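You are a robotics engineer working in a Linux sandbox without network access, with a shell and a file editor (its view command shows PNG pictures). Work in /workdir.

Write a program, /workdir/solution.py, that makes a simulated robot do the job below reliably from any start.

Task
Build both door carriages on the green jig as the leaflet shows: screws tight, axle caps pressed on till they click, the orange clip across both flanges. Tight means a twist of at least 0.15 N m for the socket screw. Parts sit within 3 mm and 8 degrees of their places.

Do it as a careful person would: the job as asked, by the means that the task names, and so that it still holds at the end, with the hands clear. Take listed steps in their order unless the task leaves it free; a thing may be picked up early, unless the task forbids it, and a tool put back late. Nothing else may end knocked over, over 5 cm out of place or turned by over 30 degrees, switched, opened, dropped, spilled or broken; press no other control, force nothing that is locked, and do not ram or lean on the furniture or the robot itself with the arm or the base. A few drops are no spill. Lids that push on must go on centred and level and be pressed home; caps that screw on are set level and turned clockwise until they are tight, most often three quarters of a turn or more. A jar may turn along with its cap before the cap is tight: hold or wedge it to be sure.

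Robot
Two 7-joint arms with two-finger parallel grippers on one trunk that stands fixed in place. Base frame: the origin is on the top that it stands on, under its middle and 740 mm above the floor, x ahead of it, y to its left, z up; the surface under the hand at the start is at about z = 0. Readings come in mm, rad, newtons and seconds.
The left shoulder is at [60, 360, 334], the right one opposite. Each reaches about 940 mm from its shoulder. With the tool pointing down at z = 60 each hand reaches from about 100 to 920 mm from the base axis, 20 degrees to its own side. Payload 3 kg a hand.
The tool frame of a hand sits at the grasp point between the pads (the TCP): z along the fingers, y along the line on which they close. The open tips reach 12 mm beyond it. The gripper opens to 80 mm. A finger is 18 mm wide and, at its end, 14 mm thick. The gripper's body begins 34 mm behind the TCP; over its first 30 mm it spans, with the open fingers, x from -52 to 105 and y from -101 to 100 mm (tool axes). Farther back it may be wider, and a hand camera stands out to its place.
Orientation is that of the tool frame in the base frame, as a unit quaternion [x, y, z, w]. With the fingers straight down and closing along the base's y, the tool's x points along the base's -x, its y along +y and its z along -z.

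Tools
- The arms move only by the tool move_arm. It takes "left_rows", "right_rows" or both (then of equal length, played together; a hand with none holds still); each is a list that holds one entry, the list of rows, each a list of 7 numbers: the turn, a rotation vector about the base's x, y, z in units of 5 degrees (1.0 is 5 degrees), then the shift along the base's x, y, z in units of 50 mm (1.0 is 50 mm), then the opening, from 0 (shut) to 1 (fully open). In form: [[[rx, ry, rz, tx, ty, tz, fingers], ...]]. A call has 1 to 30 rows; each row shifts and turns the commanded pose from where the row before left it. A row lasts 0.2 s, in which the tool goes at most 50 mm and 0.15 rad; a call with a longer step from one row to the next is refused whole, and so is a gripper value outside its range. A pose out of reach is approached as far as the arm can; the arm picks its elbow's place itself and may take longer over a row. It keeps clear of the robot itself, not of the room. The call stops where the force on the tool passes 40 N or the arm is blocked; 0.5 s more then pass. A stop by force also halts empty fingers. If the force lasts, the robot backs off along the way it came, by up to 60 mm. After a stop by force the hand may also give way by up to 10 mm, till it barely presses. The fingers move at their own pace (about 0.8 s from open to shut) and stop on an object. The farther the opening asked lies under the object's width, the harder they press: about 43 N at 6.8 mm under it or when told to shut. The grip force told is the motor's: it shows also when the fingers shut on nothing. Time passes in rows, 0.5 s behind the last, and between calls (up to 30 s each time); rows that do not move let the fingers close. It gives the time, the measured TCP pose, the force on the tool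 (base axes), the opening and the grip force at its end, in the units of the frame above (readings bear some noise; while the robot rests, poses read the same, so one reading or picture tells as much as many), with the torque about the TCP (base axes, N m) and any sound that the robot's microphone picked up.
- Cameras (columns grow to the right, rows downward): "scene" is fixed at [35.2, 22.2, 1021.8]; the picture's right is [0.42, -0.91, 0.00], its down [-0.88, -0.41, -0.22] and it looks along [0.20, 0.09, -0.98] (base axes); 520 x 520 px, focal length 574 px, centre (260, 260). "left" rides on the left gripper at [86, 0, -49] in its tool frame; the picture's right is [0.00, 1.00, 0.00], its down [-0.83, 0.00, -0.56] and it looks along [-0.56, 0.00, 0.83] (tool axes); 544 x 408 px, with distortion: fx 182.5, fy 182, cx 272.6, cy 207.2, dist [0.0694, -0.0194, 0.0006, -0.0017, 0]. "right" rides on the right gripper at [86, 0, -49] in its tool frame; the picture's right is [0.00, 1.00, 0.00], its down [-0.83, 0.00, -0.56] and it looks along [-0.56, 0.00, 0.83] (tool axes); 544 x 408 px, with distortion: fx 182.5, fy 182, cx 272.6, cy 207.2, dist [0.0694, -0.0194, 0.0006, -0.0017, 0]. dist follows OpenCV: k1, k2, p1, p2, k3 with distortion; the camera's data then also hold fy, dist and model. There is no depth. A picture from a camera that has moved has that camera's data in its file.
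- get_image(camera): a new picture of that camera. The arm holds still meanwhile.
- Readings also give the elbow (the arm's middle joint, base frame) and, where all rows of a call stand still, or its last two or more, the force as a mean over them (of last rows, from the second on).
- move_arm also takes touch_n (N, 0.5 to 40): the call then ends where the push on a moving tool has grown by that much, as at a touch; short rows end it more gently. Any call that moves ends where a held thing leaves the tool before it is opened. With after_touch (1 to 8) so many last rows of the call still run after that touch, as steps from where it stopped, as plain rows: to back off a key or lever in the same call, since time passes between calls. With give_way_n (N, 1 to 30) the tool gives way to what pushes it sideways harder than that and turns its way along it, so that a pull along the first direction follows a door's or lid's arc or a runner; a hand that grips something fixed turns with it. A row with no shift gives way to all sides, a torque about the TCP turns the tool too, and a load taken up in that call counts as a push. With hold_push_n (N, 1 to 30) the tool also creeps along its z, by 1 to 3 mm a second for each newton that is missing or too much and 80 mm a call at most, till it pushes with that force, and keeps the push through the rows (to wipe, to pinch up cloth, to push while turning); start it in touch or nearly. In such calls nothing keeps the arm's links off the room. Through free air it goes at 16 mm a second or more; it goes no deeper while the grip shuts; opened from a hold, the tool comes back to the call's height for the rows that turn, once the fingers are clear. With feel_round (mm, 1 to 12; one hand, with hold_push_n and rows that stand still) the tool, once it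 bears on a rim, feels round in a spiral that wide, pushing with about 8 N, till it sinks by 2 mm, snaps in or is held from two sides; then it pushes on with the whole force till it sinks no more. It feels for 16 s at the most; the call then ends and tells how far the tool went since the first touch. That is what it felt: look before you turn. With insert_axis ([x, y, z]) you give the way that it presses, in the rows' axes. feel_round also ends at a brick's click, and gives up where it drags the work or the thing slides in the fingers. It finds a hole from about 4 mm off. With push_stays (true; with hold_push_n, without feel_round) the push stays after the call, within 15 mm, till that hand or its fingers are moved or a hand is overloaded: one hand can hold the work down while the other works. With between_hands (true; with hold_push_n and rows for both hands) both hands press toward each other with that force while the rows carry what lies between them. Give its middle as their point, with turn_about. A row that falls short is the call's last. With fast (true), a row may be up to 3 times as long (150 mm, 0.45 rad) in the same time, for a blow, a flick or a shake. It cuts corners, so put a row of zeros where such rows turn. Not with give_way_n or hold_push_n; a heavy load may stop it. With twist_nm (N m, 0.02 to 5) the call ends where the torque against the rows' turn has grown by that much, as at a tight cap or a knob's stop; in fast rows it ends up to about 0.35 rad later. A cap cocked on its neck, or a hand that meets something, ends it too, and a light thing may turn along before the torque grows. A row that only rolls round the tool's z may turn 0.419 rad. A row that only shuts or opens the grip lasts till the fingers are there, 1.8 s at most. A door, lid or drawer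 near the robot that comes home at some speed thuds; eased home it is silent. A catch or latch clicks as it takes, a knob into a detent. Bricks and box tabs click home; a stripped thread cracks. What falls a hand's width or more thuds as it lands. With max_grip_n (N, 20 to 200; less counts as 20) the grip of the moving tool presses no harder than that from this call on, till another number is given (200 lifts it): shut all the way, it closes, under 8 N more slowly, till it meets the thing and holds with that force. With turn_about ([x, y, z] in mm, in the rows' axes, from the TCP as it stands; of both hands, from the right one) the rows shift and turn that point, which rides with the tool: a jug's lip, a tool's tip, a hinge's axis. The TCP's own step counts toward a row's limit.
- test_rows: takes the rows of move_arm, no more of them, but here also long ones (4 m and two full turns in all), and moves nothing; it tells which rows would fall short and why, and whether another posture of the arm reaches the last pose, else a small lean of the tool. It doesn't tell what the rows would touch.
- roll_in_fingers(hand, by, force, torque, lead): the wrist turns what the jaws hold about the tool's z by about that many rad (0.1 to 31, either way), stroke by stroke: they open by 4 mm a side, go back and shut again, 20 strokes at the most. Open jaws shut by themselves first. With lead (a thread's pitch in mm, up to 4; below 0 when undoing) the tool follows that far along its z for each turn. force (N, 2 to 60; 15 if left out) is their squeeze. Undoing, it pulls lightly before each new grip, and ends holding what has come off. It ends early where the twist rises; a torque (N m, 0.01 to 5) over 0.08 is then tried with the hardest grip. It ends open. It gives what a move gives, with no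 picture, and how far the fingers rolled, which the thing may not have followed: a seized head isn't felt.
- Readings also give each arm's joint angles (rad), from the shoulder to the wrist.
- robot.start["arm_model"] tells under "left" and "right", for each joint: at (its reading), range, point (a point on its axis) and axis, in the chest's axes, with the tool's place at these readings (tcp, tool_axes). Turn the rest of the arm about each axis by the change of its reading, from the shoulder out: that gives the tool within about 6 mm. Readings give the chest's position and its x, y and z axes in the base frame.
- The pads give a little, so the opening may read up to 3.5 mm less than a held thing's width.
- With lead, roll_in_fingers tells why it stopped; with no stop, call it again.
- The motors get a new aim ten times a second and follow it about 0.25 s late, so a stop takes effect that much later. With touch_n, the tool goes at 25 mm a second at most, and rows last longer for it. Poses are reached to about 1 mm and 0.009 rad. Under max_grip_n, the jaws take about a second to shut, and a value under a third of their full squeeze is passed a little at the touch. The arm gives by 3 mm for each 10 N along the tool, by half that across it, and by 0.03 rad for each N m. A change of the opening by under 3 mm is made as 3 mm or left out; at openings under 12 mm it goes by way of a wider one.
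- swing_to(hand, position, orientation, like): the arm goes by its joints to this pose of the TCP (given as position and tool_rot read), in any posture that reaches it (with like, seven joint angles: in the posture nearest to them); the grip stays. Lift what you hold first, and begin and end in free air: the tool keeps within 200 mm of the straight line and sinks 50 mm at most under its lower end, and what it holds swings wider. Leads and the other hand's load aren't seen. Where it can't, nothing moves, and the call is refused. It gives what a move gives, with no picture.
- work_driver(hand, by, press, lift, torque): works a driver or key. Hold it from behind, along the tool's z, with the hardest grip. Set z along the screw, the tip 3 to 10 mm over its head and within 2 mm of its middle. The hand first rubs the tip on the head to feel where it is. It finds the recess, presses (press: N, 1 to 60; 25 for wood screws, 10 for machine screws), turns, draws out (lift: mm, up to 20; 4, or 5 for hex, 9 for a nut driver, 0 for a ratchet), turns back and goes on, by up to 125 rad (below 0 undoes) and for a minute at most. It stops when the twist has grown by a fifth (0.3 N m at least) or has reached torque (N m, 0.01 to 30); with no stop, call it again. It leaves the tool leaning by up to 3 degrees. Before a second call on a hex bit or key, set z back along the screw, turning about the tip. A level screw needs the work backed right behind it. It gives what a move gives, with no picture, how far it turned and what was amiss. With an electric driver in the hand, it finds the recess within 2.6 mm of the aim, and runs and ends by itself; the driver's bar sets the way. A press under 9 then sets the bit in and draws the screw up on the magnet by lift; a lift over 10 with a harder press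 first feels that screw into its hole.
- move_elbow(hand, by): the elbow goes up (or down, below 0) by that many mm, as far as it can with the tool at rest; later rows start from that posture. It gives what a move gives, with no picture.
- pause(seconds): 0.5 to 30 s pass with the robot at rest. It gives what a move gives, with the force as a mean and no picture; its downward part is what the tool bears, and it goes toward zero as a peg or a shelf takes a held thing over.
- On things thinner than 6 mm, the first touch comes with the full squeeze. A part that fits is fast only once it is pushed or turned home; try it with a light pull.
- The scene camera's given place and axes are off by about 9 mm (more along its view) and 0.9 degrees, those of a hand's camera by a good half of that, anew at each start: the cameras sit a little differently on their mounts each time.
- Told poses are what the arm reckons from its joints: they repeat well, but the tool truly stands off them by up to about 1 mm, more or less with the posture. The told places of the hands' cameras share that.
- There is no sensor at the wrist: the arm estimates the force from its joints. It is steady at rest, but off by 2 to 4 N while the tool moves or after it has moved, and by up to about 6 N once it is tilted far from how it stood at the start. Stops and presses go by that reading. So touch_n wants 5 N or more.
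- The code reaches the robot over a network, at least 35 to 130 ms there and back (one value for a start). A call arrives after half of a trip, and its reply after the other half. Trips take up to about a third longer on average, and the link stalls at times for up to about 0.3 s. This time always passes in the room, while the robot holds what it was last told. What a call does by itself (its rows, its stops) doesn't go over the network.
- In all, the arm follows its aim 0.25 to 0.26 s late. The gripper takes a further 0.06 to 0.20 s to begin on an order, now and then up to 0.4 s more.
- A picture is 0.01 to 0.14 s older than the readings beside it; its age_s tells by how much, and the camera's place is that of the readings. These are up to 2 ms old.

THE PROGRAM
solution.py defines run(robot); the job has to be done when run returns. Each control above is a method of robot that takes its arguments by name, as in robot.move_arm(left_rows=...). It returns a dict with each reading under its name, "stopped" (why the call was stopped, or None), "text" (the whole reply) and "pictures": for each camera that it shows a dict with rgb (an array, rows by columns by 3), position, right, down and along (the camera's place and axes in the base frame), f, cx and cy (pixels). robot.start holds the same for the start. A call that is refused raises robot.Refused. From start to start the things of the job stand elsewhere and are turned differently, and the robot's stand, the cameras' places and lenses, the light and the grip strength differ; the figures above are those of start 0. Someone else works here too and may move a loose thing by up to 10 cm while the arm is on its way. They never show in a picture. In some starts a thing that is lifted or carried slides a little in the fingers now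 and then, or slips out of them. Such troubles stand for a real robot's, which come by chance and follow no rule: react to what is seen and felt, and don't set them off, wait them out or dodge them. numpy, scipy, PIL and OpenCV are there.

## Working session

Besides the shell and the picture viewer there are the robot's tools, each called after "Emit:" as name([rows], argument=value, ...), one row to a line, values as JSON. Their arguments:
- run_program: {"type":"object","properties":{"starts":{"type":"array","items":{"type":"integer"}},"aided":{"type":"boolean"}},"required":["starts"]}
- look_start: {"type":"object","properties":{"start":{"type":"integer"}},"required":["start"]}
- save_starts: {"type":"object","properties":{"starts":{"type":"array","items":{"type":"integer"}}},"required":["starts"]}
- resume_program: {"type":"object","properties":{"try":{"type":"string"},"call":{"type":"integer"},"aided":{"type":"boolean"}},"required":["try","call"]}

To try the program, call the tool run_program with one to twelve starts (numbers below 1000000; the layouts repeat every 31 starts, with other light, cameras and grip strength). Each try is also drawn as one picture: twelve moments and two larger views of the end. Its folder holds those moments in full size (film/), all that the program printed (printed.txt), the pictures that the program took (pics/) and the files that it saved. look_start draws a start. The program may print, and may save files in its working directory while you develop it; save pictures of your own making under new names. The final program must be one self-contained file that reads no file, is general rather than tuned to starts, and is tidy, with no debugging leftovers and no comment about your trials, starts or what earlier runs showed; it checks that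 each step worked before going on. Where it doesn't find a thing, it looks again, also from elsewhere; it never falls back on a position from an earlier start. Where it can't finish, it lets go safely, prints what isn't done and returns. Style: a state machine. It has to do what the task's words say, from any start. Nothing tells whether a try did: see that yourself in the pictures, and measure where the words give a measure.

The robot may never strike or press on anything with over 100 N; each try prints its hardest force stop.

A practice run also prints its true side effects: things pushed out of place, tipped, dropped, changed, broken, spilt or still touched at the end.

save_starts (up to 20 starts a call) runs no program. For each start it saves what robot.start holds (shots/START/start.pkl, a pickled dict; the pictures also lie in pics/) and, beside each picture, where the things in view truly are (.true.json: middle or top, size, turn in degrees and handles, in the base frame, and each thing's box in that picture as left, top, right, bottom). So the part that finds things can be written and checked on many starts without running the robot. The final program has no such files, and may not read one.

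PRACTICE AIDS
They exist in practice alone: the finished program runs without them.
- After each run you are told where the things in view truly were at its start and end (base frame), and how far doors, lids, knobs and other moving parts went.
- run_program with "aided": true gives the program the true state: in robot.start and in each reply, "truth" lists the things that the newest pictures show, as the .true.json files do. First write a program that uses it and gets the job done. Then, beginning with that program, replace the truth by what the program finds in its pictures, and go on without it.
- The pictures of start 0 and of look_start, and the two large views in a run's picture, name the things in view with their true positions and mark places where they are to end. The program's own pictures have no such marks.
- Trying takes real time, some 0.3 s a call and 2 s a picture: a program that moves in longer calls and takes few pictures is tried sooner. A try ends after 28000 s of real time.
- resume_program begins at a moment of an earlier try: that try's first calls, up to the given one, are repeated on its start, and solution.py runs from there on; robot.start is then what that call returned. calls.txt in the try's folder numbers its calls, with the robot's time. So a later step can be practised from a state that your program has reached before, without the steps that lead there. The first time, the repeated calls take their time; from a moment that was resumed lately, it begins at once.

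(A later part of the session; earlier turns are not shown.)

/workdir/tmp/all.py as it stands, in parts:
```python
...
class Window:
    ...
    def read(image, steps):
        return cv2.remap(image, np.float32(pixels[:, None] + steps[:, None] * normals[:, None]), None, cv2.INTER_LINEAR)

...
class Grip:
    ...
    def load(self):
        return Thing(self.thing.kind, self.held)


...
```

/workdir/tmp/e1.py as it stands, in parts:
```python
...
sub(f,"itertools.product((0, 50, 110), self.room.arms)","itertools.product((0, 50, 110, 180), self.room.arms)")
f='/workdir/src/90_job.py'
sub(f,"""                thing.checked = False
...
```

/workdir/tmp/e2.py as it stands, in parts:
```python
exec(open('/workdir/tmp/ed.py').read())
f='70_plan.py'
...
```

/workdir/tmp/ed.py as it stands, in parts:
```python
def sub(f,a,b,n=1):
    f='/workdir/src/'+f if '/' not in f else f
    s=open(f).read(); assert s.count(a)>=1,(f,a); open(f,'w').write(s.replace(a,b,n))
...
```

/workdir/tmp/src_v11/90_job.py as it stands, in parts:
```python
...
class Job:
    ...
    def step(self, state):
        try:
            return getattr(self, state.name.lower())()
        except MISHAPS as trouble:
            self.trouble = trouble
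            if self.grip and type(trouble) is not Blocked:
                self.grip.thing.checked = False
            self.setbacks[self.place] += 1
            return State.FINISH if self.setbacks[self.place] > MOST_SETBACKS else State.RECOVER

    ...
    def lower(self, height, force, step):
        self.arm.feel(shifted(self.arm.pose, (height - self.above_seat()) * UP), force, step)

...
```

View /workdir/tmp/a.png

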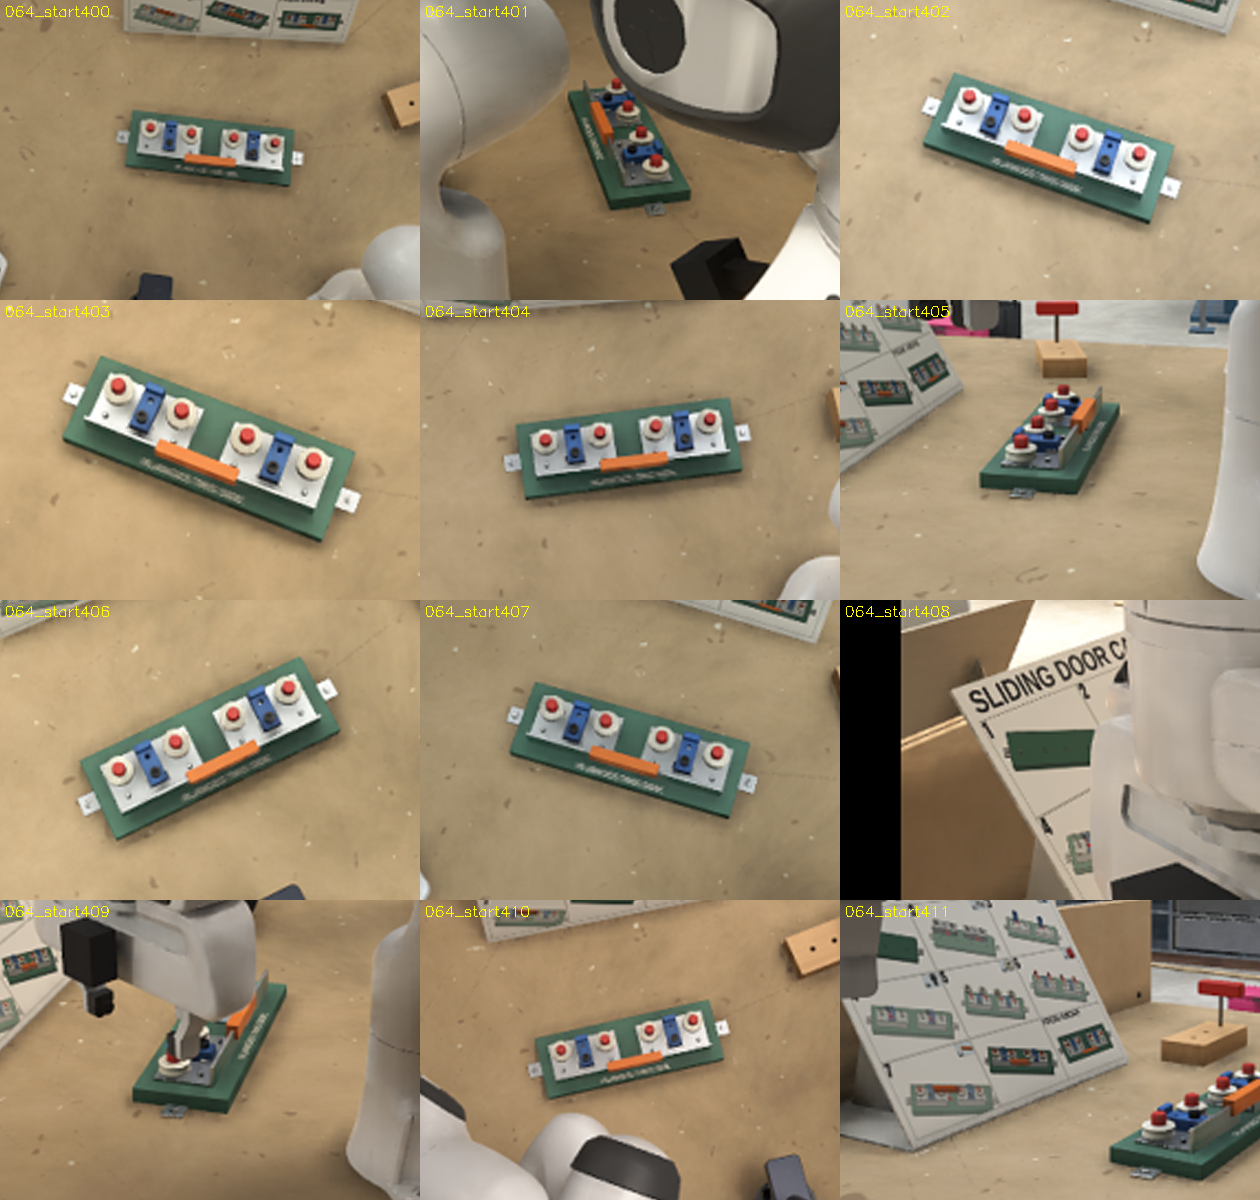

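View /workdir/runs/064_start406/film.png

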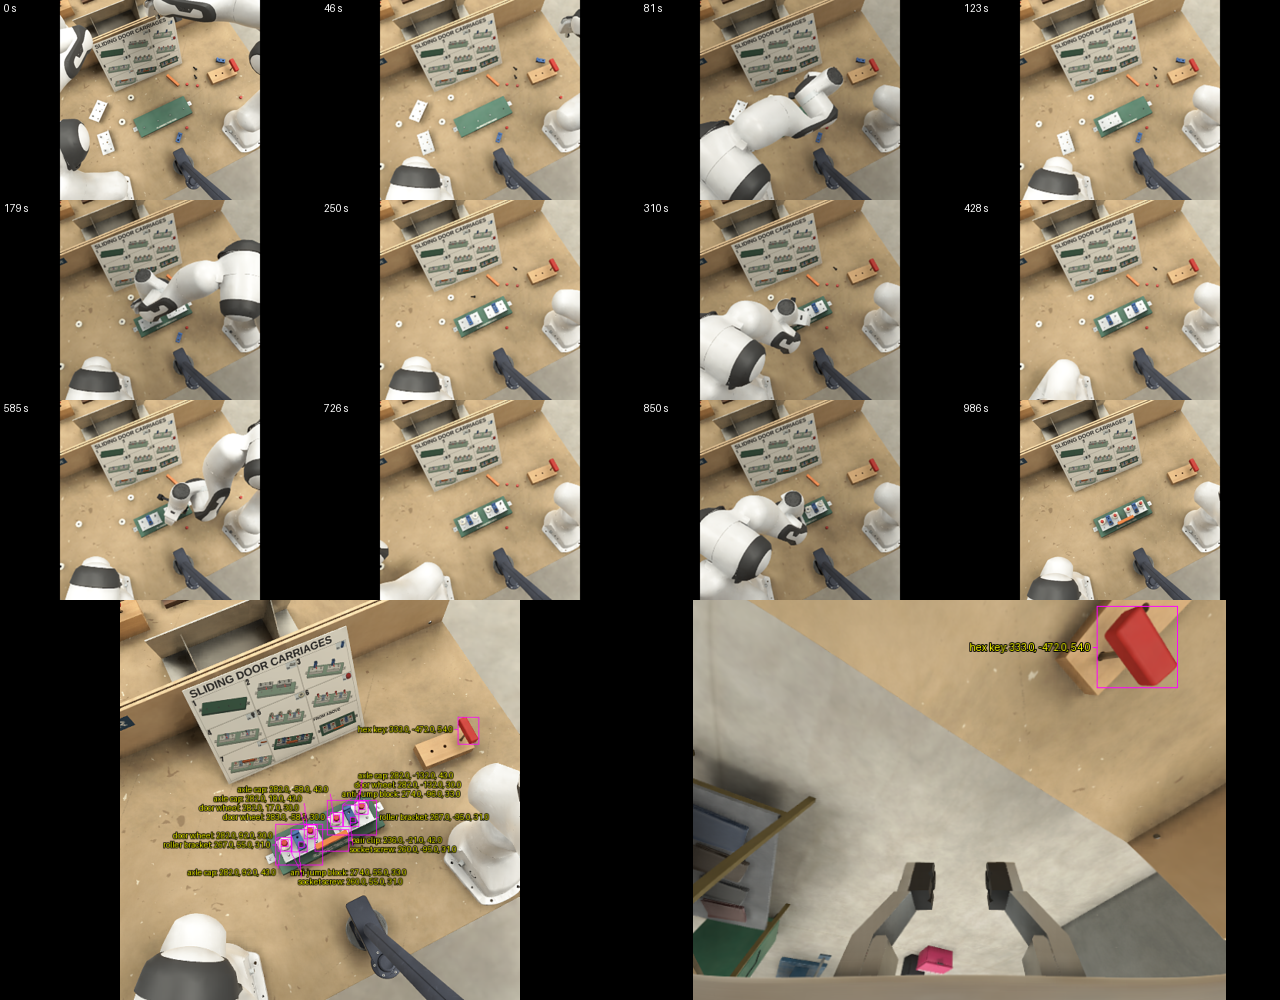

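```bash
cd /workdir; ls runs/064_start409/film runs/064_start408/film runs/064_start401/film | tr '\n' ' '; tail -5 runs/064_start409/calls.txt; ls runs/064_start409/pics | tail -4; ls runs/064_start409/pics | wc -l
```

```text
runs/064_start401/film: 00_0s.png 01_33s.png 02_72s.png 03_102s.png 04_149s.png 05_218s.png 06_299s.png 07_411s.png 08_567s.png 09_667s.png 10_785s.png 11_881s.png  runs/064_start408/film: 00_0s.png 01_35s.png 02_70s.png 03_120s.png 04_180s.png 05_253s.png 06_320s.png 07_442s.png 08_606s.png 09_751s.png 10_881s.png 11_1027s.png  runs/064_start409/film: 00_0s.png 01_40s.png 02_75s.png 03_114s.png 04_167s.png 05_245s.png 06_337s.png 07_462s.png 08_633s.png 09_742s.png 10_872s.png 11_989s.png 715 980.3 s move_arm
716 980.4 s get_image
717 985.0 s move_arm
718 987.2 s swing_to
719 989.0 s move_arm
768_left.json
768_left.png
770_left.json
770_left.png
258
```

View /workdir/runs/064_start409/film.png

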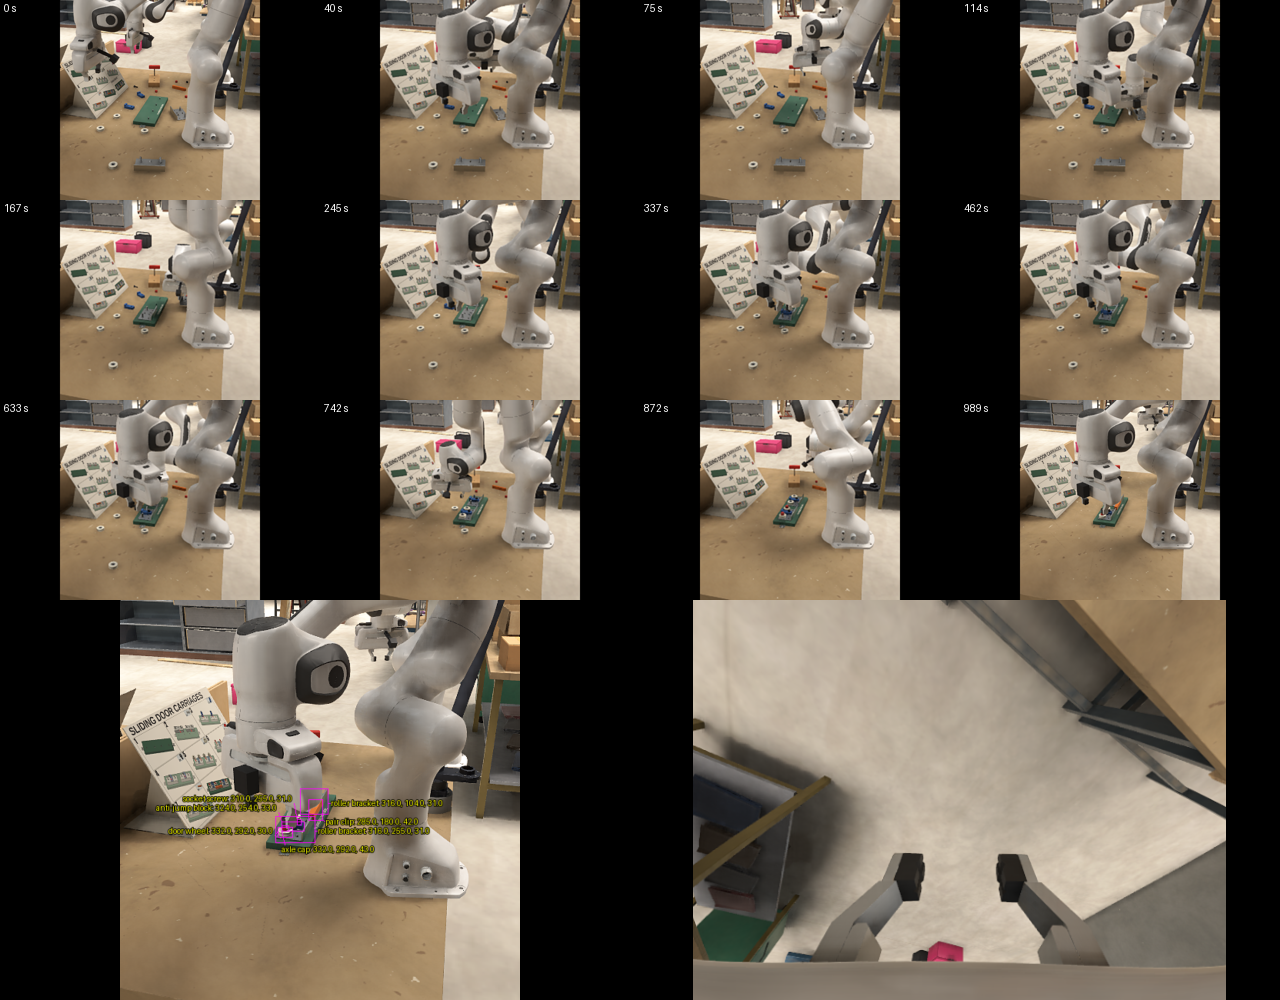

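```bash
cd /workdir; ls runs/064_start409/pics | grep scene | head; python - <<'E'
import json,glob,numpy as np,cv2
f=sorted(glob.glob('/workdir/runs/064_start409/pics/*scene.json'))
if f:
    c=json.load(open(f[0])); print({k:c[k] for k in c if k in('position','f','cx','cy')})
    for n,p in (('left berth',(245,655,270)),('left cap',(332,292,43))):
        d=np.array(p)-c['position']; z=d@c['along']; print(n,round(c['cx']+c['f']*(d@c['right'])/z),round(c['cy']+c['f']*(d@c['down'])/z),round(z))
E
cat > tmp/e.py <<'E'
exec(open('/workdir/tmp/ed.py').read())
sub('90_job.py','''            self.trouble = trouble
            if self.grip''','''            self.trouble = trouble
            print(f'Setback at the {self.place.name if self.place else state.name.lower()}: {trouble}.')
            if self.grip''')
E
python tmp/e.py; cat src/*.py > tmp/all.py; python dev/lint.py; dev/build.sh final; python -m py_compile solution.py; diff solution.py tmp/final_v11.py; cp solution.py tmp/final_v12.py
```

```text
000_scene.json
000_scene.png
{'position': [-18.4, 1397.1, 649.9], 'f': 714.3, 'cx': 260.0, 'cy': 260.0}
left berth 182 268 869
left cap 205 290 1304
unused: ['run', '__init__', 'survey', 'choose', 'inspect', 'approach', 'pick', 'press', 'check', 'tighten', 'review', 'finish', '_']
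edges {'eye'}
2512 lines; over 120: 0
2511 solution.py
2036d2035
<             print(f'Setback at the {self.place.name if self.place else state.name.lower()}: {trouble}.')
```

Emit:
run_program(starts=[412,413,414,415,416,417,418,419,420,421,422,423])

```text
start 412: the program ran to its end; ended at 1033 s after 754 calls; force stops 1, the hardest at 40 N; side effects: none; picture: runs/065_start412/film.png
truly, at the start (base frame, mm): roller bracket middle [174.0, 196.0, 13.0], turned -76.0 degrees; anti-jump block middle [460.0, 114.0, 11.0], turned 1.0 degrees; door wheel middle [428.0, 191.0, 6.0], turned -2.0 degrees; door wheel middle [414.0, 548.0, 6.0], turned -81.0 degrees; roller bracket middle [283.0, 512.0, 13.0], turned -74.0 degrees; anti-jump block middle [504.0, -226.0, 11.0], turned -140.0 degrees; door wheel middle [538.0, 530.0, 6.0], turned 36.0 degrees; door wheel middle [486.0, 451.0, 6.0], turned -23.0 degrees; pair clip middle [259.0, -146.0, 9.0], turned -111.0 degrees; socket screw middle [211.0, -48.0, 5.0], turned -145.0 degrees; axle cap middle [194.0, -54.0, 6.0], turned 43.0 degrees; axle cap middle [204.0, -97.0, 6.0], turned 43.0 degrees; socket screw middle [505.0, -60.0, 5.0], turned 54.0 degrees; axle cap middle [214.0, 15.0, 6.0], turned -80.0 degrees; axle cap middle [459.0, 26.0, 6.0], turned -47.0 degrees; leaflet middle [639.0, 86.0, 133.0], turned -93.0 degrees
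truly, at the end (base frame, mm): roller bracket middle [316.0, 205.0, 31.0], turned -90.0 degrees; anti-jump block middle [324.0, 205.0, 33.0], turned -90.0 degrees; door wheel middle [332.0, 242.0, 30.0], turned 75.0 degrees; door wheel middle [332.0, 93.0, 30.0], turned -141.0 degrees; roller bracket middle [316.0, 55.0, 31.0], turned -90.0 degrees; anti-jump block middle [324.0, 55.0, 33.0], turned -90.0 degrees; door wheel middle [332.0, 18.0, 30.0], turned -22.0 degrees; door wheel middle [332.0, 168.0, 30.0], turned -8.0 degrees; pair clip middle [285.0, 130.0, 42.0], turned -90.0 degrees; socket screw middle [310.0, 205.0, 31.0], turned -30.0 degrees; axle cap middle [332.0, 168.0, 43.0], turned 61.0 degrees; axle cap middle [332.0, 92.0, 43.0], turned 89.0 degrees; socket screw middle [310.0, 55.0, 31.0], turned -117.0 degrees; axle cap middle [332.0, 18.0, 43.0], turned -158.0 degrees; axle cap middle [332.0, 242.0, 43.0], turned -16.0 degrees
Setback at the right bracket: the part left the fingers.
Setback at the right bracket: the part left the fingers.
Setback at the screw in the right bracket: the part left the fingers.
Setback at the clip: the part left the fingers.
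Both carriages are built.

start 413: the program ran to its end; ended at 986 s after 705 calls; force stops 0; side effects: none; picture: runs/065_start413/film.png
truly, at the start (base frame, mm): roller bracket middle [245.0, 306.0, 13.0], turned 8.0 degrees; anti-jump block middle [195.0, -225.0, 11.0], turned 29.0 degrees; door wheel middle [169.0, 60.0, 6.0], turned -58.0 degrees; door wheel middle [345.0, 350.0, 6.0], turned 150.0 degrees; roller bracket middle [255.0, 464.0, 13.0], turned 75.0 degrees; anti-jump block middle [236.0, 61.0, 11.0], turned 25.0 degrees; door wheel middle [493.0, 410.0, 6.0], turned 157.0 degrees; door wheel middle [411.0, 306.0, 6.0], turned 119.0 degrees; pair clip middle [437.0, -109.0, 9.0], turned 134.0 degrees; socket screw middle [466.0, -219.0, 5.0], turned -158.0 degrees; axle cap middle [503.0, -138.0, 6.0], turned 81.0 degrees; axle cap middle [262.0, -337.0, 6.0], turned -117.0 degrees; socket screw middle [301.0, -364.0, 5.0], turned -118.0 degrees; axle cap middle [231.0, -81.0, 6.0], turned -170.0 degrees; axle cap middle [343.0, -453.0, 6.0], turned 134.0 degrees; leaflet middle [596.0, 105.0, 133.0], turned -90.0 degrees
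truly, at the end (base frame, mm): roller bracket middle [316.0, -95.0, 31.0], turned -90.0 degrees; anti-jump block middle [323.0, -95.0, 33.0], turned -89.0 degrees; door wheel middle [333.0, 91.0, 30.0], turned -179.0 degrees; door wheel middle [332.0, -132.0, 30.0], turned 76.0 degrees; roller bracket middle [316.0, 54.0, 31.0], turned -90.0 degrees; anti-jump block middle [324.0, 54.0, 33.0], turned -90.0 degrees; door wheel middle [332.0, -58.0, 30.0], turned 82.0 degrees; door wheel middle [332.0, 17.0, 30.0], turned 118.0 degrees; pair clip middle [284.0, -20.0, 42.0], turned 90.0 degrees; socket screw middle [310.0, 55.0, 31.0], turned -1.0 degrees; axle cap middle [332.0, -58.0, 43.0], turned 109.0 degrees; axle cap middle [332.0, -132.0, 43.0], turned -161.0 degrees; socket screw middle [310.0, -95.0, 31.0], turned -19.0 degrees; axle cap middle [332.0, 91.0, 43.0], turned 102.0 degrees; axle cap middle [332.0, 17.0, 43.0], turned -121.0 degrees; hex key middle [470.0, -406.0, 54.0], turned -61.0 degrees
Both carriages are built.

start 414: the program ran to its end; ended at 1042 s after 729 calls; force stops 0; side effects: none; picture: runs/065_start414/film.png
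truly, at the start (base frame, mm): roller bracket middle [173.0, 68.0, 13.0], turned -106.0 degrees; anti-jump block middle [443.0, -165.0, 11.0], turned 7.0 degrees; door wheel middle [512.0, 334.0, 6.0], turned -10.0 degrees; roller bracket middle [424.0, 190.0, 13.0], turned -149.0 degrees; anti-jump block middle [216.0, -486.0, 11.0], turned 63.0 degrees; door wheel middle [413.0, -69.0, 6.0], turned 4.0 degrees; door wheel middle [182.0, 200.0, 6.0], turned 168.0 degrees; pair clip middle [419.0, -271.0, 9.0], turned -179.0 degrees; socket screw middle [405.0, -378.0, 5.0], turned -23.0 degrees; axle cap middle [255.0, -317.0, 6.0], turned 162.0 degrees; socket screw middle [371.0, -330.0, 5.0], turned -72.0 degrees; axle cap middle [228.0, -201.0, 6.0], turned -46.0 degrees; axle cap middle [310.0, -323.0, 6.0], turned 61.0 degrees; hex key middle [483.0, -488.0, 54.0], turned -74.0 degrees; leaflet middle [617.0, -74.0, 133.0], turned -88.0 degrees; screw holder middle [469.0, -440.0, 16.0], turned -74.0 degrees
truly, at the end (base frame, mm): roller bracket middle [316.0, -195.0, 31.0], turned -90.0 degrees; anti-jump block middle [324.0, -45.0, 33.0], turned -90.0 degrees; door wheel middle [332.0, -232.0, 30.0], turned 51.0 degrees; door wheel middle [332.0, -81.0, 30.0], turned -71.0 degrees; roller bracket middle [317.0, -45.0, 31.0], turned -90.0 degrees; anti-jump block middle [323.0, -195.0, 33.0], turned -90.0 degrees; door wheel middle [332.0, -8.0, 30.0], turned -116.0 degrees; door wheel middle [332.0, -158.0, 30.0], turned -177.0 degrees; pair clip middle [286.0, -120.0, 42.0], turned -90.0 degrees; socket screw middle [310.0, -45.0, 31.0], turned -34.0 degrees; axle cap middle [332.0, -82.0, 43.0], turned -82.0 degrees; axle cap middle [332.0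, -232.0, 43.0], turned -57.0 degrees; socket screw middle [310.0, -195.0, 31.0], turned -34.0 degrees; axle cap middle [332.0, -8.0, 43.0], turned -121.0 degrees; axle cap middle [332.0, -158.0, 43.0], turned -149.0 degrees; hex key middle [483.0, -488.0, 54.0], turned -74.0 degrees
Both carriages are built.

start 415: the program ran to its end; ended at 1384 s after 979 calls; force stops 0; side effects: none; picture: runs/065_start415/film.png
truly, at the start (base frame, mm): anti-jump block middle [139.0, -512.0, 11.0], turned -155.0 degrees; door wheel middle [359.0, 245.0, 6.0], turned 137.0 degrees; door wheel middle [451.0, 195.0, 6.0], turned 156.0 degrees; roller bracket middle [421.0, -13.0, 13.0], turned -87.0 degrees; anti-jump block middle [494.0, -232.0, 11.0], turned 119.0 degrees; door wheel middle [273.0, 345.0, 6.0], turned 80.0 degrees; pair clip middle [438.0, -151.0, 9.0], turned 180.0 degrees; socket screw middle [493.0, -515.0, 5.0], turned -30.0 degrees; axle cap middle [189.0, -434.0, 6.0], turned -86.0 degrees; axle cap middle [395.0, -312.0, 6.0], turned -71.0 degrees; socket screw middle [482.0, -483.0, 5.0], turned 73.0 degrees; axle cap middle [215.0, -537.0, 6.0], turned 56.0 degrees; axle cap middle [245.0, -327.0, 6.0], turned -38.0 degrees; leaflet middle [651.0, -74.0, 133.0], turned -91.0 degrees; hex key middle [404.0, -544.0, 54.0], turned -63.0 degrees; screw holder middle [382.0, -499.0, 16.0], turned -63.0 degrees
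truly, at the end (base frame, mm): roller bracket middle [317.0, -45.0, 31.0], turned -90.0 degrees; anti-jump block middle [323.0, -194.0, 33.0], turned -90.0 degrees; door wheel middle [332.0, -82.0, 30.0], turned 92.0 degrees; door wheel middle [332.0, -8.0, 30.0], turned 36.0 degrees; roller bracket middle [316.0, -195.0, 31.0], turned -90.0 degrees; anti-jump block middle [324.0, -45.0, 33.0], turned -90.0 degrees; door wheel middle [332.0, -158.0, 30.0], turned 153.0 degrees; door wheel middle [332.0, -231.0, 30.0], turned 4.0 degrees; pair clip middle [285.0, -119.0, 42.0], turned 90.0 degrees; socket screw middle [310.0, -195.0, 31.0], turned -150.0 degrees; axle cap middle [332.0, -232.0, 43.0], turned -106.0 degrees; axle cap middle [332.0, -8.0, 43.0], turned -70.0 degrees; socket screw middle [310.0, -45.0, 31.0], turned 92.0 degrees; axle cap middle [332.0, -82.0, 43.0], turned -179.0 degrees; axle cap middle [332.0, -158.0, 43.0], turned 38.0 degrees; hex key middle [404.0, -544.0, 54.0], turned -63.0 degrees
Setback at the screw in the left bracket: the part left the fingers.
Setback at the screw in the left bracket: the part left the fingers.
Setback at the screw in the left bracket: the screw is not where it was.
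Setback at the screw in the left bracket: the part left the fingers.
Setback at the screw in the right bracket: the part left the fingers.
Setback at the screw in the right bracket: the part left the fingers.
Setback at the cap on the right axle of the right bracket: the part left the fingers.
Both carriages are built.

start 416: the program ran to its end; ended at 1004 s after 739 calls; force stops 1, the hardest at 40 N; side effects: none; picture: runs/065_start416/film.png
truly, at the start (base frame, mm): roller bracket middle [157.0, 93.0, 13.0], turned 168.0 degrees; anti-jump block middle [453.0, -268.0, 11.0], turned 84.0 degrees; door wheel middle [335.0, 308.0, 6.0], turned -171.0 degrees; roller bracket middle [459.0, 8.0, 13.0], turned 16.0 degrees; anti-jump block middle [446.0, -175.0, 11.0], turned 172.0 degrees; door wheel middle [242.0, 351.0, 6.0], turned -169.0 degrees; door wheel middle [323.0, 374.0, 6.0], turned -158.0 degrees; axle cap middle [134.0, -436.0, 6.0], turned -58.0 degrees; axle cap middle [308.0, -490.0, 6.0], turned -19.0 degrees; socket screw middle [225.0, -294.0, 6.0], turned 34.0 degrees; axle cap middle [400.0, -66.0, 6.0], turned 96.0 degrees; axle cap middle [344.0, -433.0, 6.0], turned 150.0 degrees; leaflet middle [645.0, 34.0, 133.0], turned -91.0 degrees; hex key middle [347.0, -357.0, 54.0], turned -95.0 degrees; screw holder middle [352.0, -307.0, 16.0], turned -95.0 degrees; leaflet middle [931.0, -20.0, 133.0], turned 90.0 degrees
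truly, at the end (base frame, mm): anti-jump block middle [324.0, -95.0, 33.0], turned -89.0 degrees; door wheel middle [332.0, -133.0, 30.0], turned -59.0 degrees; roller bracket middle [317.0, -95.0, 31.0], turned -90.0 degrees; door wheel middle [332.0, -59.0, 30.0], turned -153.0 degrees; axle cap middle [332.0, -58.0, 43.0], turned 86.0 degrees; axle cap middle [332.0, -132.0, 43.0], turned 119.0 degrees; hex key middle [347.0, -357.0, 54.0], turned -95.0 degrees; screw holder middle [352.0, -307.0, 16.0], turned -95.0 degrees
Both carriages are built.

start 417: the program ran to its end; ended at 1074 s after 824 calls; force stops 1, the hardest at 40 N; side effects: none; picture: runs/065_start417/film.png
truly, at the start (base frame, mm): roller bracket middle [458.0, 136.0, 13.0], turned 109.0 degrees; anti-jump block middle [609.0, -177.0, 11.0], turned 134.0 degrees; door wheel middle [430.0, 315.0, 6.0], turned -57.0 degrees; door wheel middle [283.0, 399.0, 6.0], turned -134.0 degrees; roller bracket middle [207.0, 485.0, 13.0], turned -14.0 degrees; anti-jump block middle [350.0, -154.0, 11.0], turned -74.0 degrees; door wheel middle [424.0, 429.0, 6.0], turned 40.0 degrees; door wheel middle [119.0, 255.0, 6.0], turned 6.0 degrees; pair clip middle [217.0, -70.0, 9.0], turned 68.0 degrees; socket screw middle [223.0, -297.0, 5.0], turned -126.0 degrees; axle cap middle [343.0, -208.0, 6.0], turned 8.0 degrees; axle cap middle [150.0, -271.0, 6.0], turned 84.0 degrees; socket screw middle [317.0, 115.0, 24.0], turned 84.0 degrees; axle cap middle [504.0, -27.0, 6.0], turned -90.0 degrees; axle cap middle [67.0, -139.0, 6.0], turned -92.0 degrees; leaflet middle [641.0, 111.0, 133.0], turned -91.0 degrees
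truly, at the end (base frame, mm): roller bracket middle [317.0, 155.0, 31.0], turned -90.0 degrees; anti-jump block middle [323.0, 5.0, 33.0], turned -90.0 degrees; door wheel middle [332.0, 117.0, 30.0], turned 152.0 degrees; door wheel middle [332.0, -32.0, 30.0], turned 179.0 degrees; roller bracket middle [316.0, 5.0, 31.0], turned -90.0 degrees; anti-jump block middle [324.0, 155.0, 33.0], turned -90.0 degrees; door wheel middle [332.0, 42.0, 30.0], turned -66.0 degrees; door wheel middle [332.0, 192.0, 30.0], turned 3.0 degrees; pair clip middle [285.0, 80.0, 42.0], turned 90.0 degrees; socket screw middle [310.0, 5.0, 31.0], turned 3.0 degrees; axle cap middle [332.0, 118.0, 43.0], turned 22.0 degrees; axle cap middle [332.0, 192.0, 43.0], turned -104.0 degrees; socket screw middle [310.0, 155.0, 31.0], turned -39.0 degrees; axle cap middle [332.0, 42.0, 43.0], turned -179.0 degrees; axle cap middle [332.0, -32.0, 43.0], turned -163.0 degrees; hex key middle [362.0, -365.0, 54.0], turned -108.0 degrees
Setback at the left bracket: the bracket is not where it was.
Setback at the screw in the right bracket: the right arm fell short.
Setback at the wheel on the right axle of the right bracket: the part left the fingers.
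Both carriages are built.

start 418: the program ran to its end; ended at 1102 s after 822 calls; force stops 2, the hardest at 40 N; side effects: none; picture: runs/065_start418/film.png
truly, at the start (base frame, mm): roller bracket middle [454.0, 182.0, 13.0], turned -123.0 degrees; anti-jump block middle [156.0, -186.0, 11.0], turned -85.0 degrees; door wheel middle [386.0, 287.0, 6.0], turned 20.0 degrees; door wheel middle [433.0, -7.0, 6.0], turned -71.0 degrees; roller bracket middle [252.0, 305.0, 13.0], turned -55.0 degrees; anti-jump block middle [545.0, -424.0, 11.0], turned 61.0 degrees; door wheel middle [335.0, 93.0, 6.0], turned 144.0 degrees; pair clip middle [377.0, -342.0, 9.0], turned 51.0 degrees; socket screw middle [298.0, -487.0, 5.0], turned -108.0 degrees; axle cap middle [218.0, -274.0, 6.0], turned 68.0 degrees; axle cap middle [102.0, -507.0, 6.0], turned 104.0 degrees; socket screw middle [393.0, -272.0, 5.0], turned 2.0 degrees; axle cap middle [267.0, -424.0, 6.0], turned -68.0 degrees; axle cap middle [198.0, -370.0, 6.0], turned -20.0 degrees; leaflet middle [632.0, -168.0, 133.0], turned -92.0 degrees; hex key middle [399.0, -536.0, 54.0], turned -92.0 degrees
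truly, at the end (base frame, mm): roller bracket middle [316.0, -45.0, 31.0], turned -90.0 degrees; anti-jump block middle [324.0, -45.0, 33.0], turned -90.0 degrees; door wheel middle [332.0, -158.0, 30.0], turned -40.0 degrees; door wheel middle [332.0, -8.0, 30.0], turned 138.0 degrees; roller bracket middle [317.0, -195.0, 31.0], turned -90.0 degrees; anti-jump block middle [324.0, -195.0, 33.0], turned -90.0 degrees; door wheel middle [332.0, -82.0, 30.0], turned 130.0 degrees; door wheel middle [332.0, -232.0, 30.0], turned 7.0 degrees; pair clip middle [285.0, -120.0, 42.0], turned 90.0 degrees; socket screw middle [310.0, -45.0, 31.0], turned -28.0 degrees; axle cap middle [332.0, -8.0, 43.0], turned 83.0 degrees; axle cap middle [332.0, -158.0, 43.0], turned -75.0 degrees; socket screw middle [310.0, -195.0, 31.0], turned 3.0 degrees; axle cap middle [332.0, -82.0, 43.0], turned 14.0 degrees; axle cap middle [332.0, -232.0, 43.0], turned 75.0 degrees; hex key middle [399.0, -536.0, 54.0], turned -92.0 degrees
Setback at the left bracket: the part left the fingers.
Setback at the left bracket: the left bracket does not sit in its place.
Setback at the left bracket: the part left the fingers.
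Both carriages are built.

start 419: the program ran to its end; ended at 1218 s after 799 calls; force stops 0; side effects: none; picture: runs/065_start419/film.png
truly, at the start (base frame, mm): roller bracket middle [208.0, 79.0, 13.0], turned -91.0 degrees; anti-jump block middle [155.0, -470.0, 11.0], turned 119.0 degrees; roller bracket middle [481.0, 47.0, 13.0], turned 100.0 degrees; anti-jump block middle [228.0, -32.0, 11.0], turned 158.0 degrees; door wheel middle [347.0, 239.0, 6.0], turned -18.0 degrees; door wheel middle [406.0, 313.0, 6.0], turned 160.0 degrees; pair clip middle [426.0, -96.0, 9.0], turned -44.0 degrees; socket screw middle [218.0, -204.0, 6.0], turned -92.0 degrees; axle cap middle [221.0, -139.0, 6.0], turned 99.0 degrees; axle cap middle [320.0, -392.0, 6.0], turned 105.0 degrees; socket screw middle [209.0, -252.0, 5.0], turned -58.0 degrees; axle cap middle [343.0, -488.0, 6.0], turned -151.0 degrees; axle cap middle [336.0, -288.0, 6.0], turned 145.0 degrees; leaflet middle [638.0, -34.0, 133.0], turned -90.0 degrees; hex key middle [435.0, -407.0, 54.0], turned -110.0 degrees; screw holder middle [452.0, -360.0, 16.0], turned -110.0 degrees
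truly, at the end (base frame, mm): roller bracket middle [317.0, 54.0, 31.0], turned -91.0 degrees; anti-jump block middle [323.0, -96.0, 33.0], turned -90.0 degrees; door wheel middle [332.0, -58.0, 30.0], turned 68.0 degrees; door wheel middle [332.0, -133.0, 30.0], turned -67.0 degrees; roller bracket middle [316.0, -95.0, 31.0], turned -90.0 degrees; anti-jump block middle [323.0, 54.0, 33.0], turned -90.0 degrees; door wheel middle [333.0, 91.0, 30.0], turned 42.0 degrees; door wheel middle [332.0, 17.0, 30.0], turned 134.0 degrees; pair clip middle [285.0, -20.0, 42.0], turned -90.0 degrees; socket screw middle [310.0, 55.0, 31.0], turned -66.0 degrees; axle cap middle [332.0, -58.0, 43.0], turned 23.0 degrees; axle cap middle [332.0, -132.0, 43.0], turned -161.0 degrees; socket screw middle [310.0, -95.0, 31.0], turned -38.0 degrees; axle cap middle [332.0, 91.0, 43.0], turned -113.0 degrees; axle cap middle [332.0, 17.0, 43.0], turned -168.0 degrees; hex key middle [435.0, -407.0, 54.0], turned -110.0 degrees
Setback at the left bracket: the fingers did not close on the bracket.
Setback at the right bracket: the part left the fingers.
Setback at the right bracket: the bracket is not where it was.
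Setback at the screw in the left bracket: the part left the fingers.
Both carriages are built.

start 420: the program ran to its end; ended at 1081 s after 745 calls; force stops 0; side effects: none; picture: runs/065_start420/film.png
truly, at the start (base frame, mm): roller bracket middle [247.0, 258.0, 13.0], turned 63.0 degrees; anti-jump block middle [407.0, -569.0, 11.0], turned 96.0 degrees; door wheel middle [518.0, 99.0, 6.0], turned -64.0 degrees; door wheel middle [273.0, 113.0, 6.0], turned 119.0 degrees; roller bracket middle [132.0, -90.0, 13.0], turned -98.0 degrees; anti-jump block middle [184.0, -201.0, 11.0], turned -32.0 degrees; door wheel middle [355.0, 91.0, 6.0], turned 101.0 degrees; door wheel middle [371.0, 419.0, 6.0], turned -57.0 degrees; pair clip middle [228.0, -470.0, 9.0], turned -65.0 degrees; socket screw middle [385.0, -152.0, 5.0], turned -130.0 degrees; axle cap middle [300.0, -511.0, 6.0], turned -103.0 degrees; axle cap middle [422.0, -301.0, 6.0], turned -5.0 degrees; socket screw middle [396.0, -340.0, 5.0], turned -110.0 degrees; axle cap middle [381.0, -299.0, 6.0], turned 119.0 degrees; axle cap middle [299.0, -374.0, 6.0], turned 124.0 degrees; leaflet middle [631.0, -209.0, 133.0], turned -91.0 degrees
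truly, at the end (base frame, mm): roller bracket middle [317.0, -45.0, 31.0], turned -90.0 degrees; anti-jump block middle [323.0, -195.0, 33.0], turned -90.0 degrees; door wheel middle [332.0, -8.0, 30.0], turned 146.0 degrees; door wheel middle [332.0, -158.0, 30.0], turned 104.0 degrees; roller bracket middle [316.0, -195.0, 31.0], turned -90.0 degrees; anti-jump block middle [324.0, -46.0, 33.0], turned -90.0 degrees; door wheel middle [332.0, -82.0, 30.0], turned 72.0 degrees; door wheel middle [332.0, -231.0, 30.0], turned -146.0 degrees; pair clip middle [285.0, -120.0, 42.0], turned -90.0 degrees; socket screw middle [310.0, -45.0, 31.0], turned -3.0 degrees; axle cap middle [332.0, -158.0, 43.0], turned 18.0 degrees; axle cap middle [332.0, -82.0, 43.0], turned -7.0 degrees; socket screw middle [310.0, -195.0, 31.0], turned 0.0 degrees; axle cap middle [332.0, -8.0, 43.0], turned 44.0 degrees; axle cap middle [332.0, -232.0, 43.0], turned -176.0 degrees; hex key middle [470.0, -453.0, 54.0], turned -64.0 degrees
Setback at the left bracket: the screw is not where it was.
Setback at the left bracket: the screw is not where it was.
Setback at the left bracket: the part left the fingers.
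Both carriages are built.

start 421: the program ran to its end; ended at 973 s after 708 calls; force stops 0; side effects: none; picture: runs/065_start421/film.png
truly, at the start (base frame, mm): roller bracket middle [202.0, 197.0, 13.0], turned 10.0 degrees; anti-jump block middle [220.0, -324.0, 11.0], turned 8.0 degrees; door wheel middle [456.0, -3.0, 6.0], turned -174.0 degrees; door wheel middle [158.0, 77.0, 6.0], turned -39.0 degrees; roller bracket middle [376.0, 118.0, 13.0], turned -91.0 degrees; anti-jump block middle [128.0, -474.0, 11.0], turned -36.0 degrees; door wheel middle [390.0, 244.0, 6.0], turned 19.0 degrees; door wheel middle [201.0, 344.0, 6.0], turned -85.0 degrees; pair clip middle [153.0, -153.0, 9.0], turned 171.0 degrees; socket screw middle [402.0, -330.0, 5.0], turned -135.0 degrees; axle cap middle [214.0, -454.0, 6.0], turned -42.0 degrees; axle cap middle [213.0, -238.0, 6.0], turned -40.0 degrees; socket screw middle [418.0, -172.0, 5.0], turned -86.0 degrees; axle cap middle [473.0, -79.0, 6.0], turned 101.0 degrees; axle cap middle [361.0, -369.0, 6.0], turned 168.0 degrees; leaflet middle [613.0, -184.0, 133.0], turned -89.0 degrees
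truly, at the end (base frame, mm): roller bracket middle [316.0, -195.0, 31.0], turned -90.0 degrees; anti-jump block middle [324.0, -45.0, 33.0], turned -90.0 degrees; door wheel middle [332.0, -8.0, 30.0], turned 66.0 degrees; door wheel middle [332.0, -158.0, 30.0], turned -23.0 degrees; roller bracket middle [316.0, -45.0, 31.0], turned -90.0 degrees; anti-jump block middle [323.0, -195.0, 33.0], turned -90.0 degrees; door wheel middle [331.0, -82.0, 30.0], turned -27.0 degrees; door wheel middle [331.0, -232.0, 30.0], turned -167.0 degrees; pair clip middle [285.0, -120.0, 42.0], turned 90.0 degrees; socket screw middle [310.0, -45.0, 31.0], turned -33.0 degrees; axle cap middle [332.0, -232.0, 43.0], turned 113.0 degrees; axle cap middle [332.0, -82.0, 43.0], turned 49.0 degrees; socket screw middle [310.0, -195.0, 31.0], turned -3.0 degrees; axle cap middle [332.0, -8.0, 43.0], turned 25.0 degrees; axle cap middle [332.0, -158.0, 43.0], turned -177.0 degrees; hex key middle [377.0, -556.0, 54.0], turned -88.0 degrees
Both carriages are built.

start 422: the program ran to its end; ended at 957 s after 669 calls; force stops 1, the hardest at 40 N; side effects: none; picture: runs/065_start422/film.png
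truly, at the start (base frame, mm): roller bracket middle [388.0, 432.0, 13.0], turned -12.0 degrees; anti-jump block middle [216.0, -7.0, 11.0], turned 136.0 degrees; door wheel middle [407.0, 708.0, 6.0], turned 37.0 degrees; door wheel middle [177.0, 626.0, 6.0], turned -147.0 degrees; roller bracket middle [585.0, 552.0, 13.0], turned 100.0 degrees; anti-jump block middle [189.0, 180.0, 11.0], turned -119.0 degrees; door wheel middle [471.0, 221.0, 6.0], turned -11.0 degrees; door wheel middle [234.0, 523.0, 6.0], turned -156.0 degrees; pair clip middle [227.0, 268.0, 9.0], turned -93.0 degrees; axle cap middle [287.0, -58.0, 6.0], turned -128.0 degrees; axle cap middle [371.0, -83.0, 6.0], turned -131.0 degrees; socket screw middle [442.0, 0.0, 5.0], turned -27.0 degrees; axle cap middle [459.0, 160.0, 6.0], turned -99.0 degrees; leaflet middle [639.0, 178.0, 133.0], turned -93.0 degrees
truly, at the end (base frame, mm): roller bracket middle [316.0, 255.0, 31.0], turned -90.0 degrees; anti-jump block middle [324.0, 255.0, 33.0], turned -90.0 degrees; door wheel middle [332.0, 219.0, 30.0], turned -53.0 degrees; door wheel middle [332.0, 143.0, 30.0], turned 78.0 degrees; roller bracket middle [316.0, 105.0, 31.0], turned -90.0 degrees; anti-jump block middle [324.0, 105.0, 33.0], turned -90.0 degrees; door wheel middle [332.0, 292.0, 30.0], turned 99.0 degrees; door wheel middle [332.0, 69.0, 30.0], turned 85.0 degrees; pair clip middle [284.0, 181.0, 42.0], turned -90.0 degrees; socket screw middle [310.0, 255.0, 31.0], turned -3.0 degrees; axle cap middle [332.0, 218.0, 43.0], turned -113.0 degrees; axle cap middle [332.0, 143.0, 43.0], turned -104.0 degrees; socket screw middle [310.0, 105.0, 31.0], turned -41.0 degrees; axle cap middle [332.0, 292.0, 43.0],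 turned -69.0 degrees; axle cap middle [332.0, 69.0, 43.0], turned -69.0 degrees; hex key middle [402.0, -278.0, 54.0], turned -68.0 degrees
Both carriages are built.

start 423: the program ran to its end; ended at 989 s after 731 calls; force stops 1, the hardest at 40 N; side effects: none; picture: runs/065_start423/film.png
truly, at the start (base frame, mm): roller bracket middle [454.0, 110.0, 13.0], turned 75.0 degrees; anti-jump block middle [486.0, -11.0, 11.0], turned -72.0 degrees; door wheel middle [261.0, 463.0, 6.0], turned 170.0 degrees; door wheel middle [373.0, 568.0, 6.0], turned -175.0 degrees; roller bracket middle [474.0, 392.0, 13.0], turned -27.0 degrees; anti-jump block middle [416.0, 4.0, 11.0], turned -152.0 degrees; door wheel middle [302.0, 283.0, 6.0], turned -103.0 degrees; door wheel middle [440.0, 247.0, 6.0], turned 139.0 degrees; pair clip middle [94.0, -149.0, 9.0], turned 75.0 degrees; axle cap middle [456.0, -102.0, 6.0], turned 162.0 degrees; leaflet middle [645.0, 70.0, 133.0], turned -91.0 degrees; leaflet middle [931.0, 80.0, 133.0], turned 90.0 degrees
truly, at the end (base frame, mm): roller bracket middle [316.0, 5.0, 31.0], turned -90.0 degrees; anti-jump block middle [324.0, 155.0, 33.0], turned -90.0 degrees; door wheel middle [332.0, -32.0, 30.0], turned 106.0 degrees; door wheel middle [331.0, 43.0, 30.0], turned 65.0 degrees; roller bracket middle [316.0, 155.0, 31.0], turned -90.0 degrees; anti-jump block middle [323.0, 5.0, 33.0], turned -90.0 degrees; door wheel middle [331.0, 192.0, 30.0], turned -101.0 degrees; door wheel middle [331.0, 118.0, 30.0], turned 154.0 degrees; pair clip middle [285.0, 81.0, 42.0], turned 89.0 degrees; socket screw middle [310.0, 5.0, 31.0], turned 180.0 degrees; axle cap middle [332.0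, 118.0, 43.0], turned 142.0 degrees; axle cap middle [332.0, 192.0, 43.0], turned -157.0 degrees; socket screw middle [310.0, 155.0, 31.0], turned 149.0 degrees; axle cap middle [332.0, 42.0, 43.0], turned 162.0 degrees; axle cap middle [332.0, -32.0, 43.0], turned -103.0 degrees
Both carriages are built.
```

```bash
cd /workdir; cmp solution.py tmp/final_v12.py && echo same; wc -l solution.py; ls runs/065_start416; ls runs/065_start416/pics | tail -12; tail -30 runs/065_start416/printed.txt
```

```text
same
2511 solution.py
calls.txt
film
film.png
pics
printed.txt
solution.py
772_right.json
772_right.png
775_right.json
775_right.png
778_right.json
778_right.png
784_right.json
784_right.png
786_right.json
786_right.png
788_right.json
788_right.png
Both carriages are built.
```

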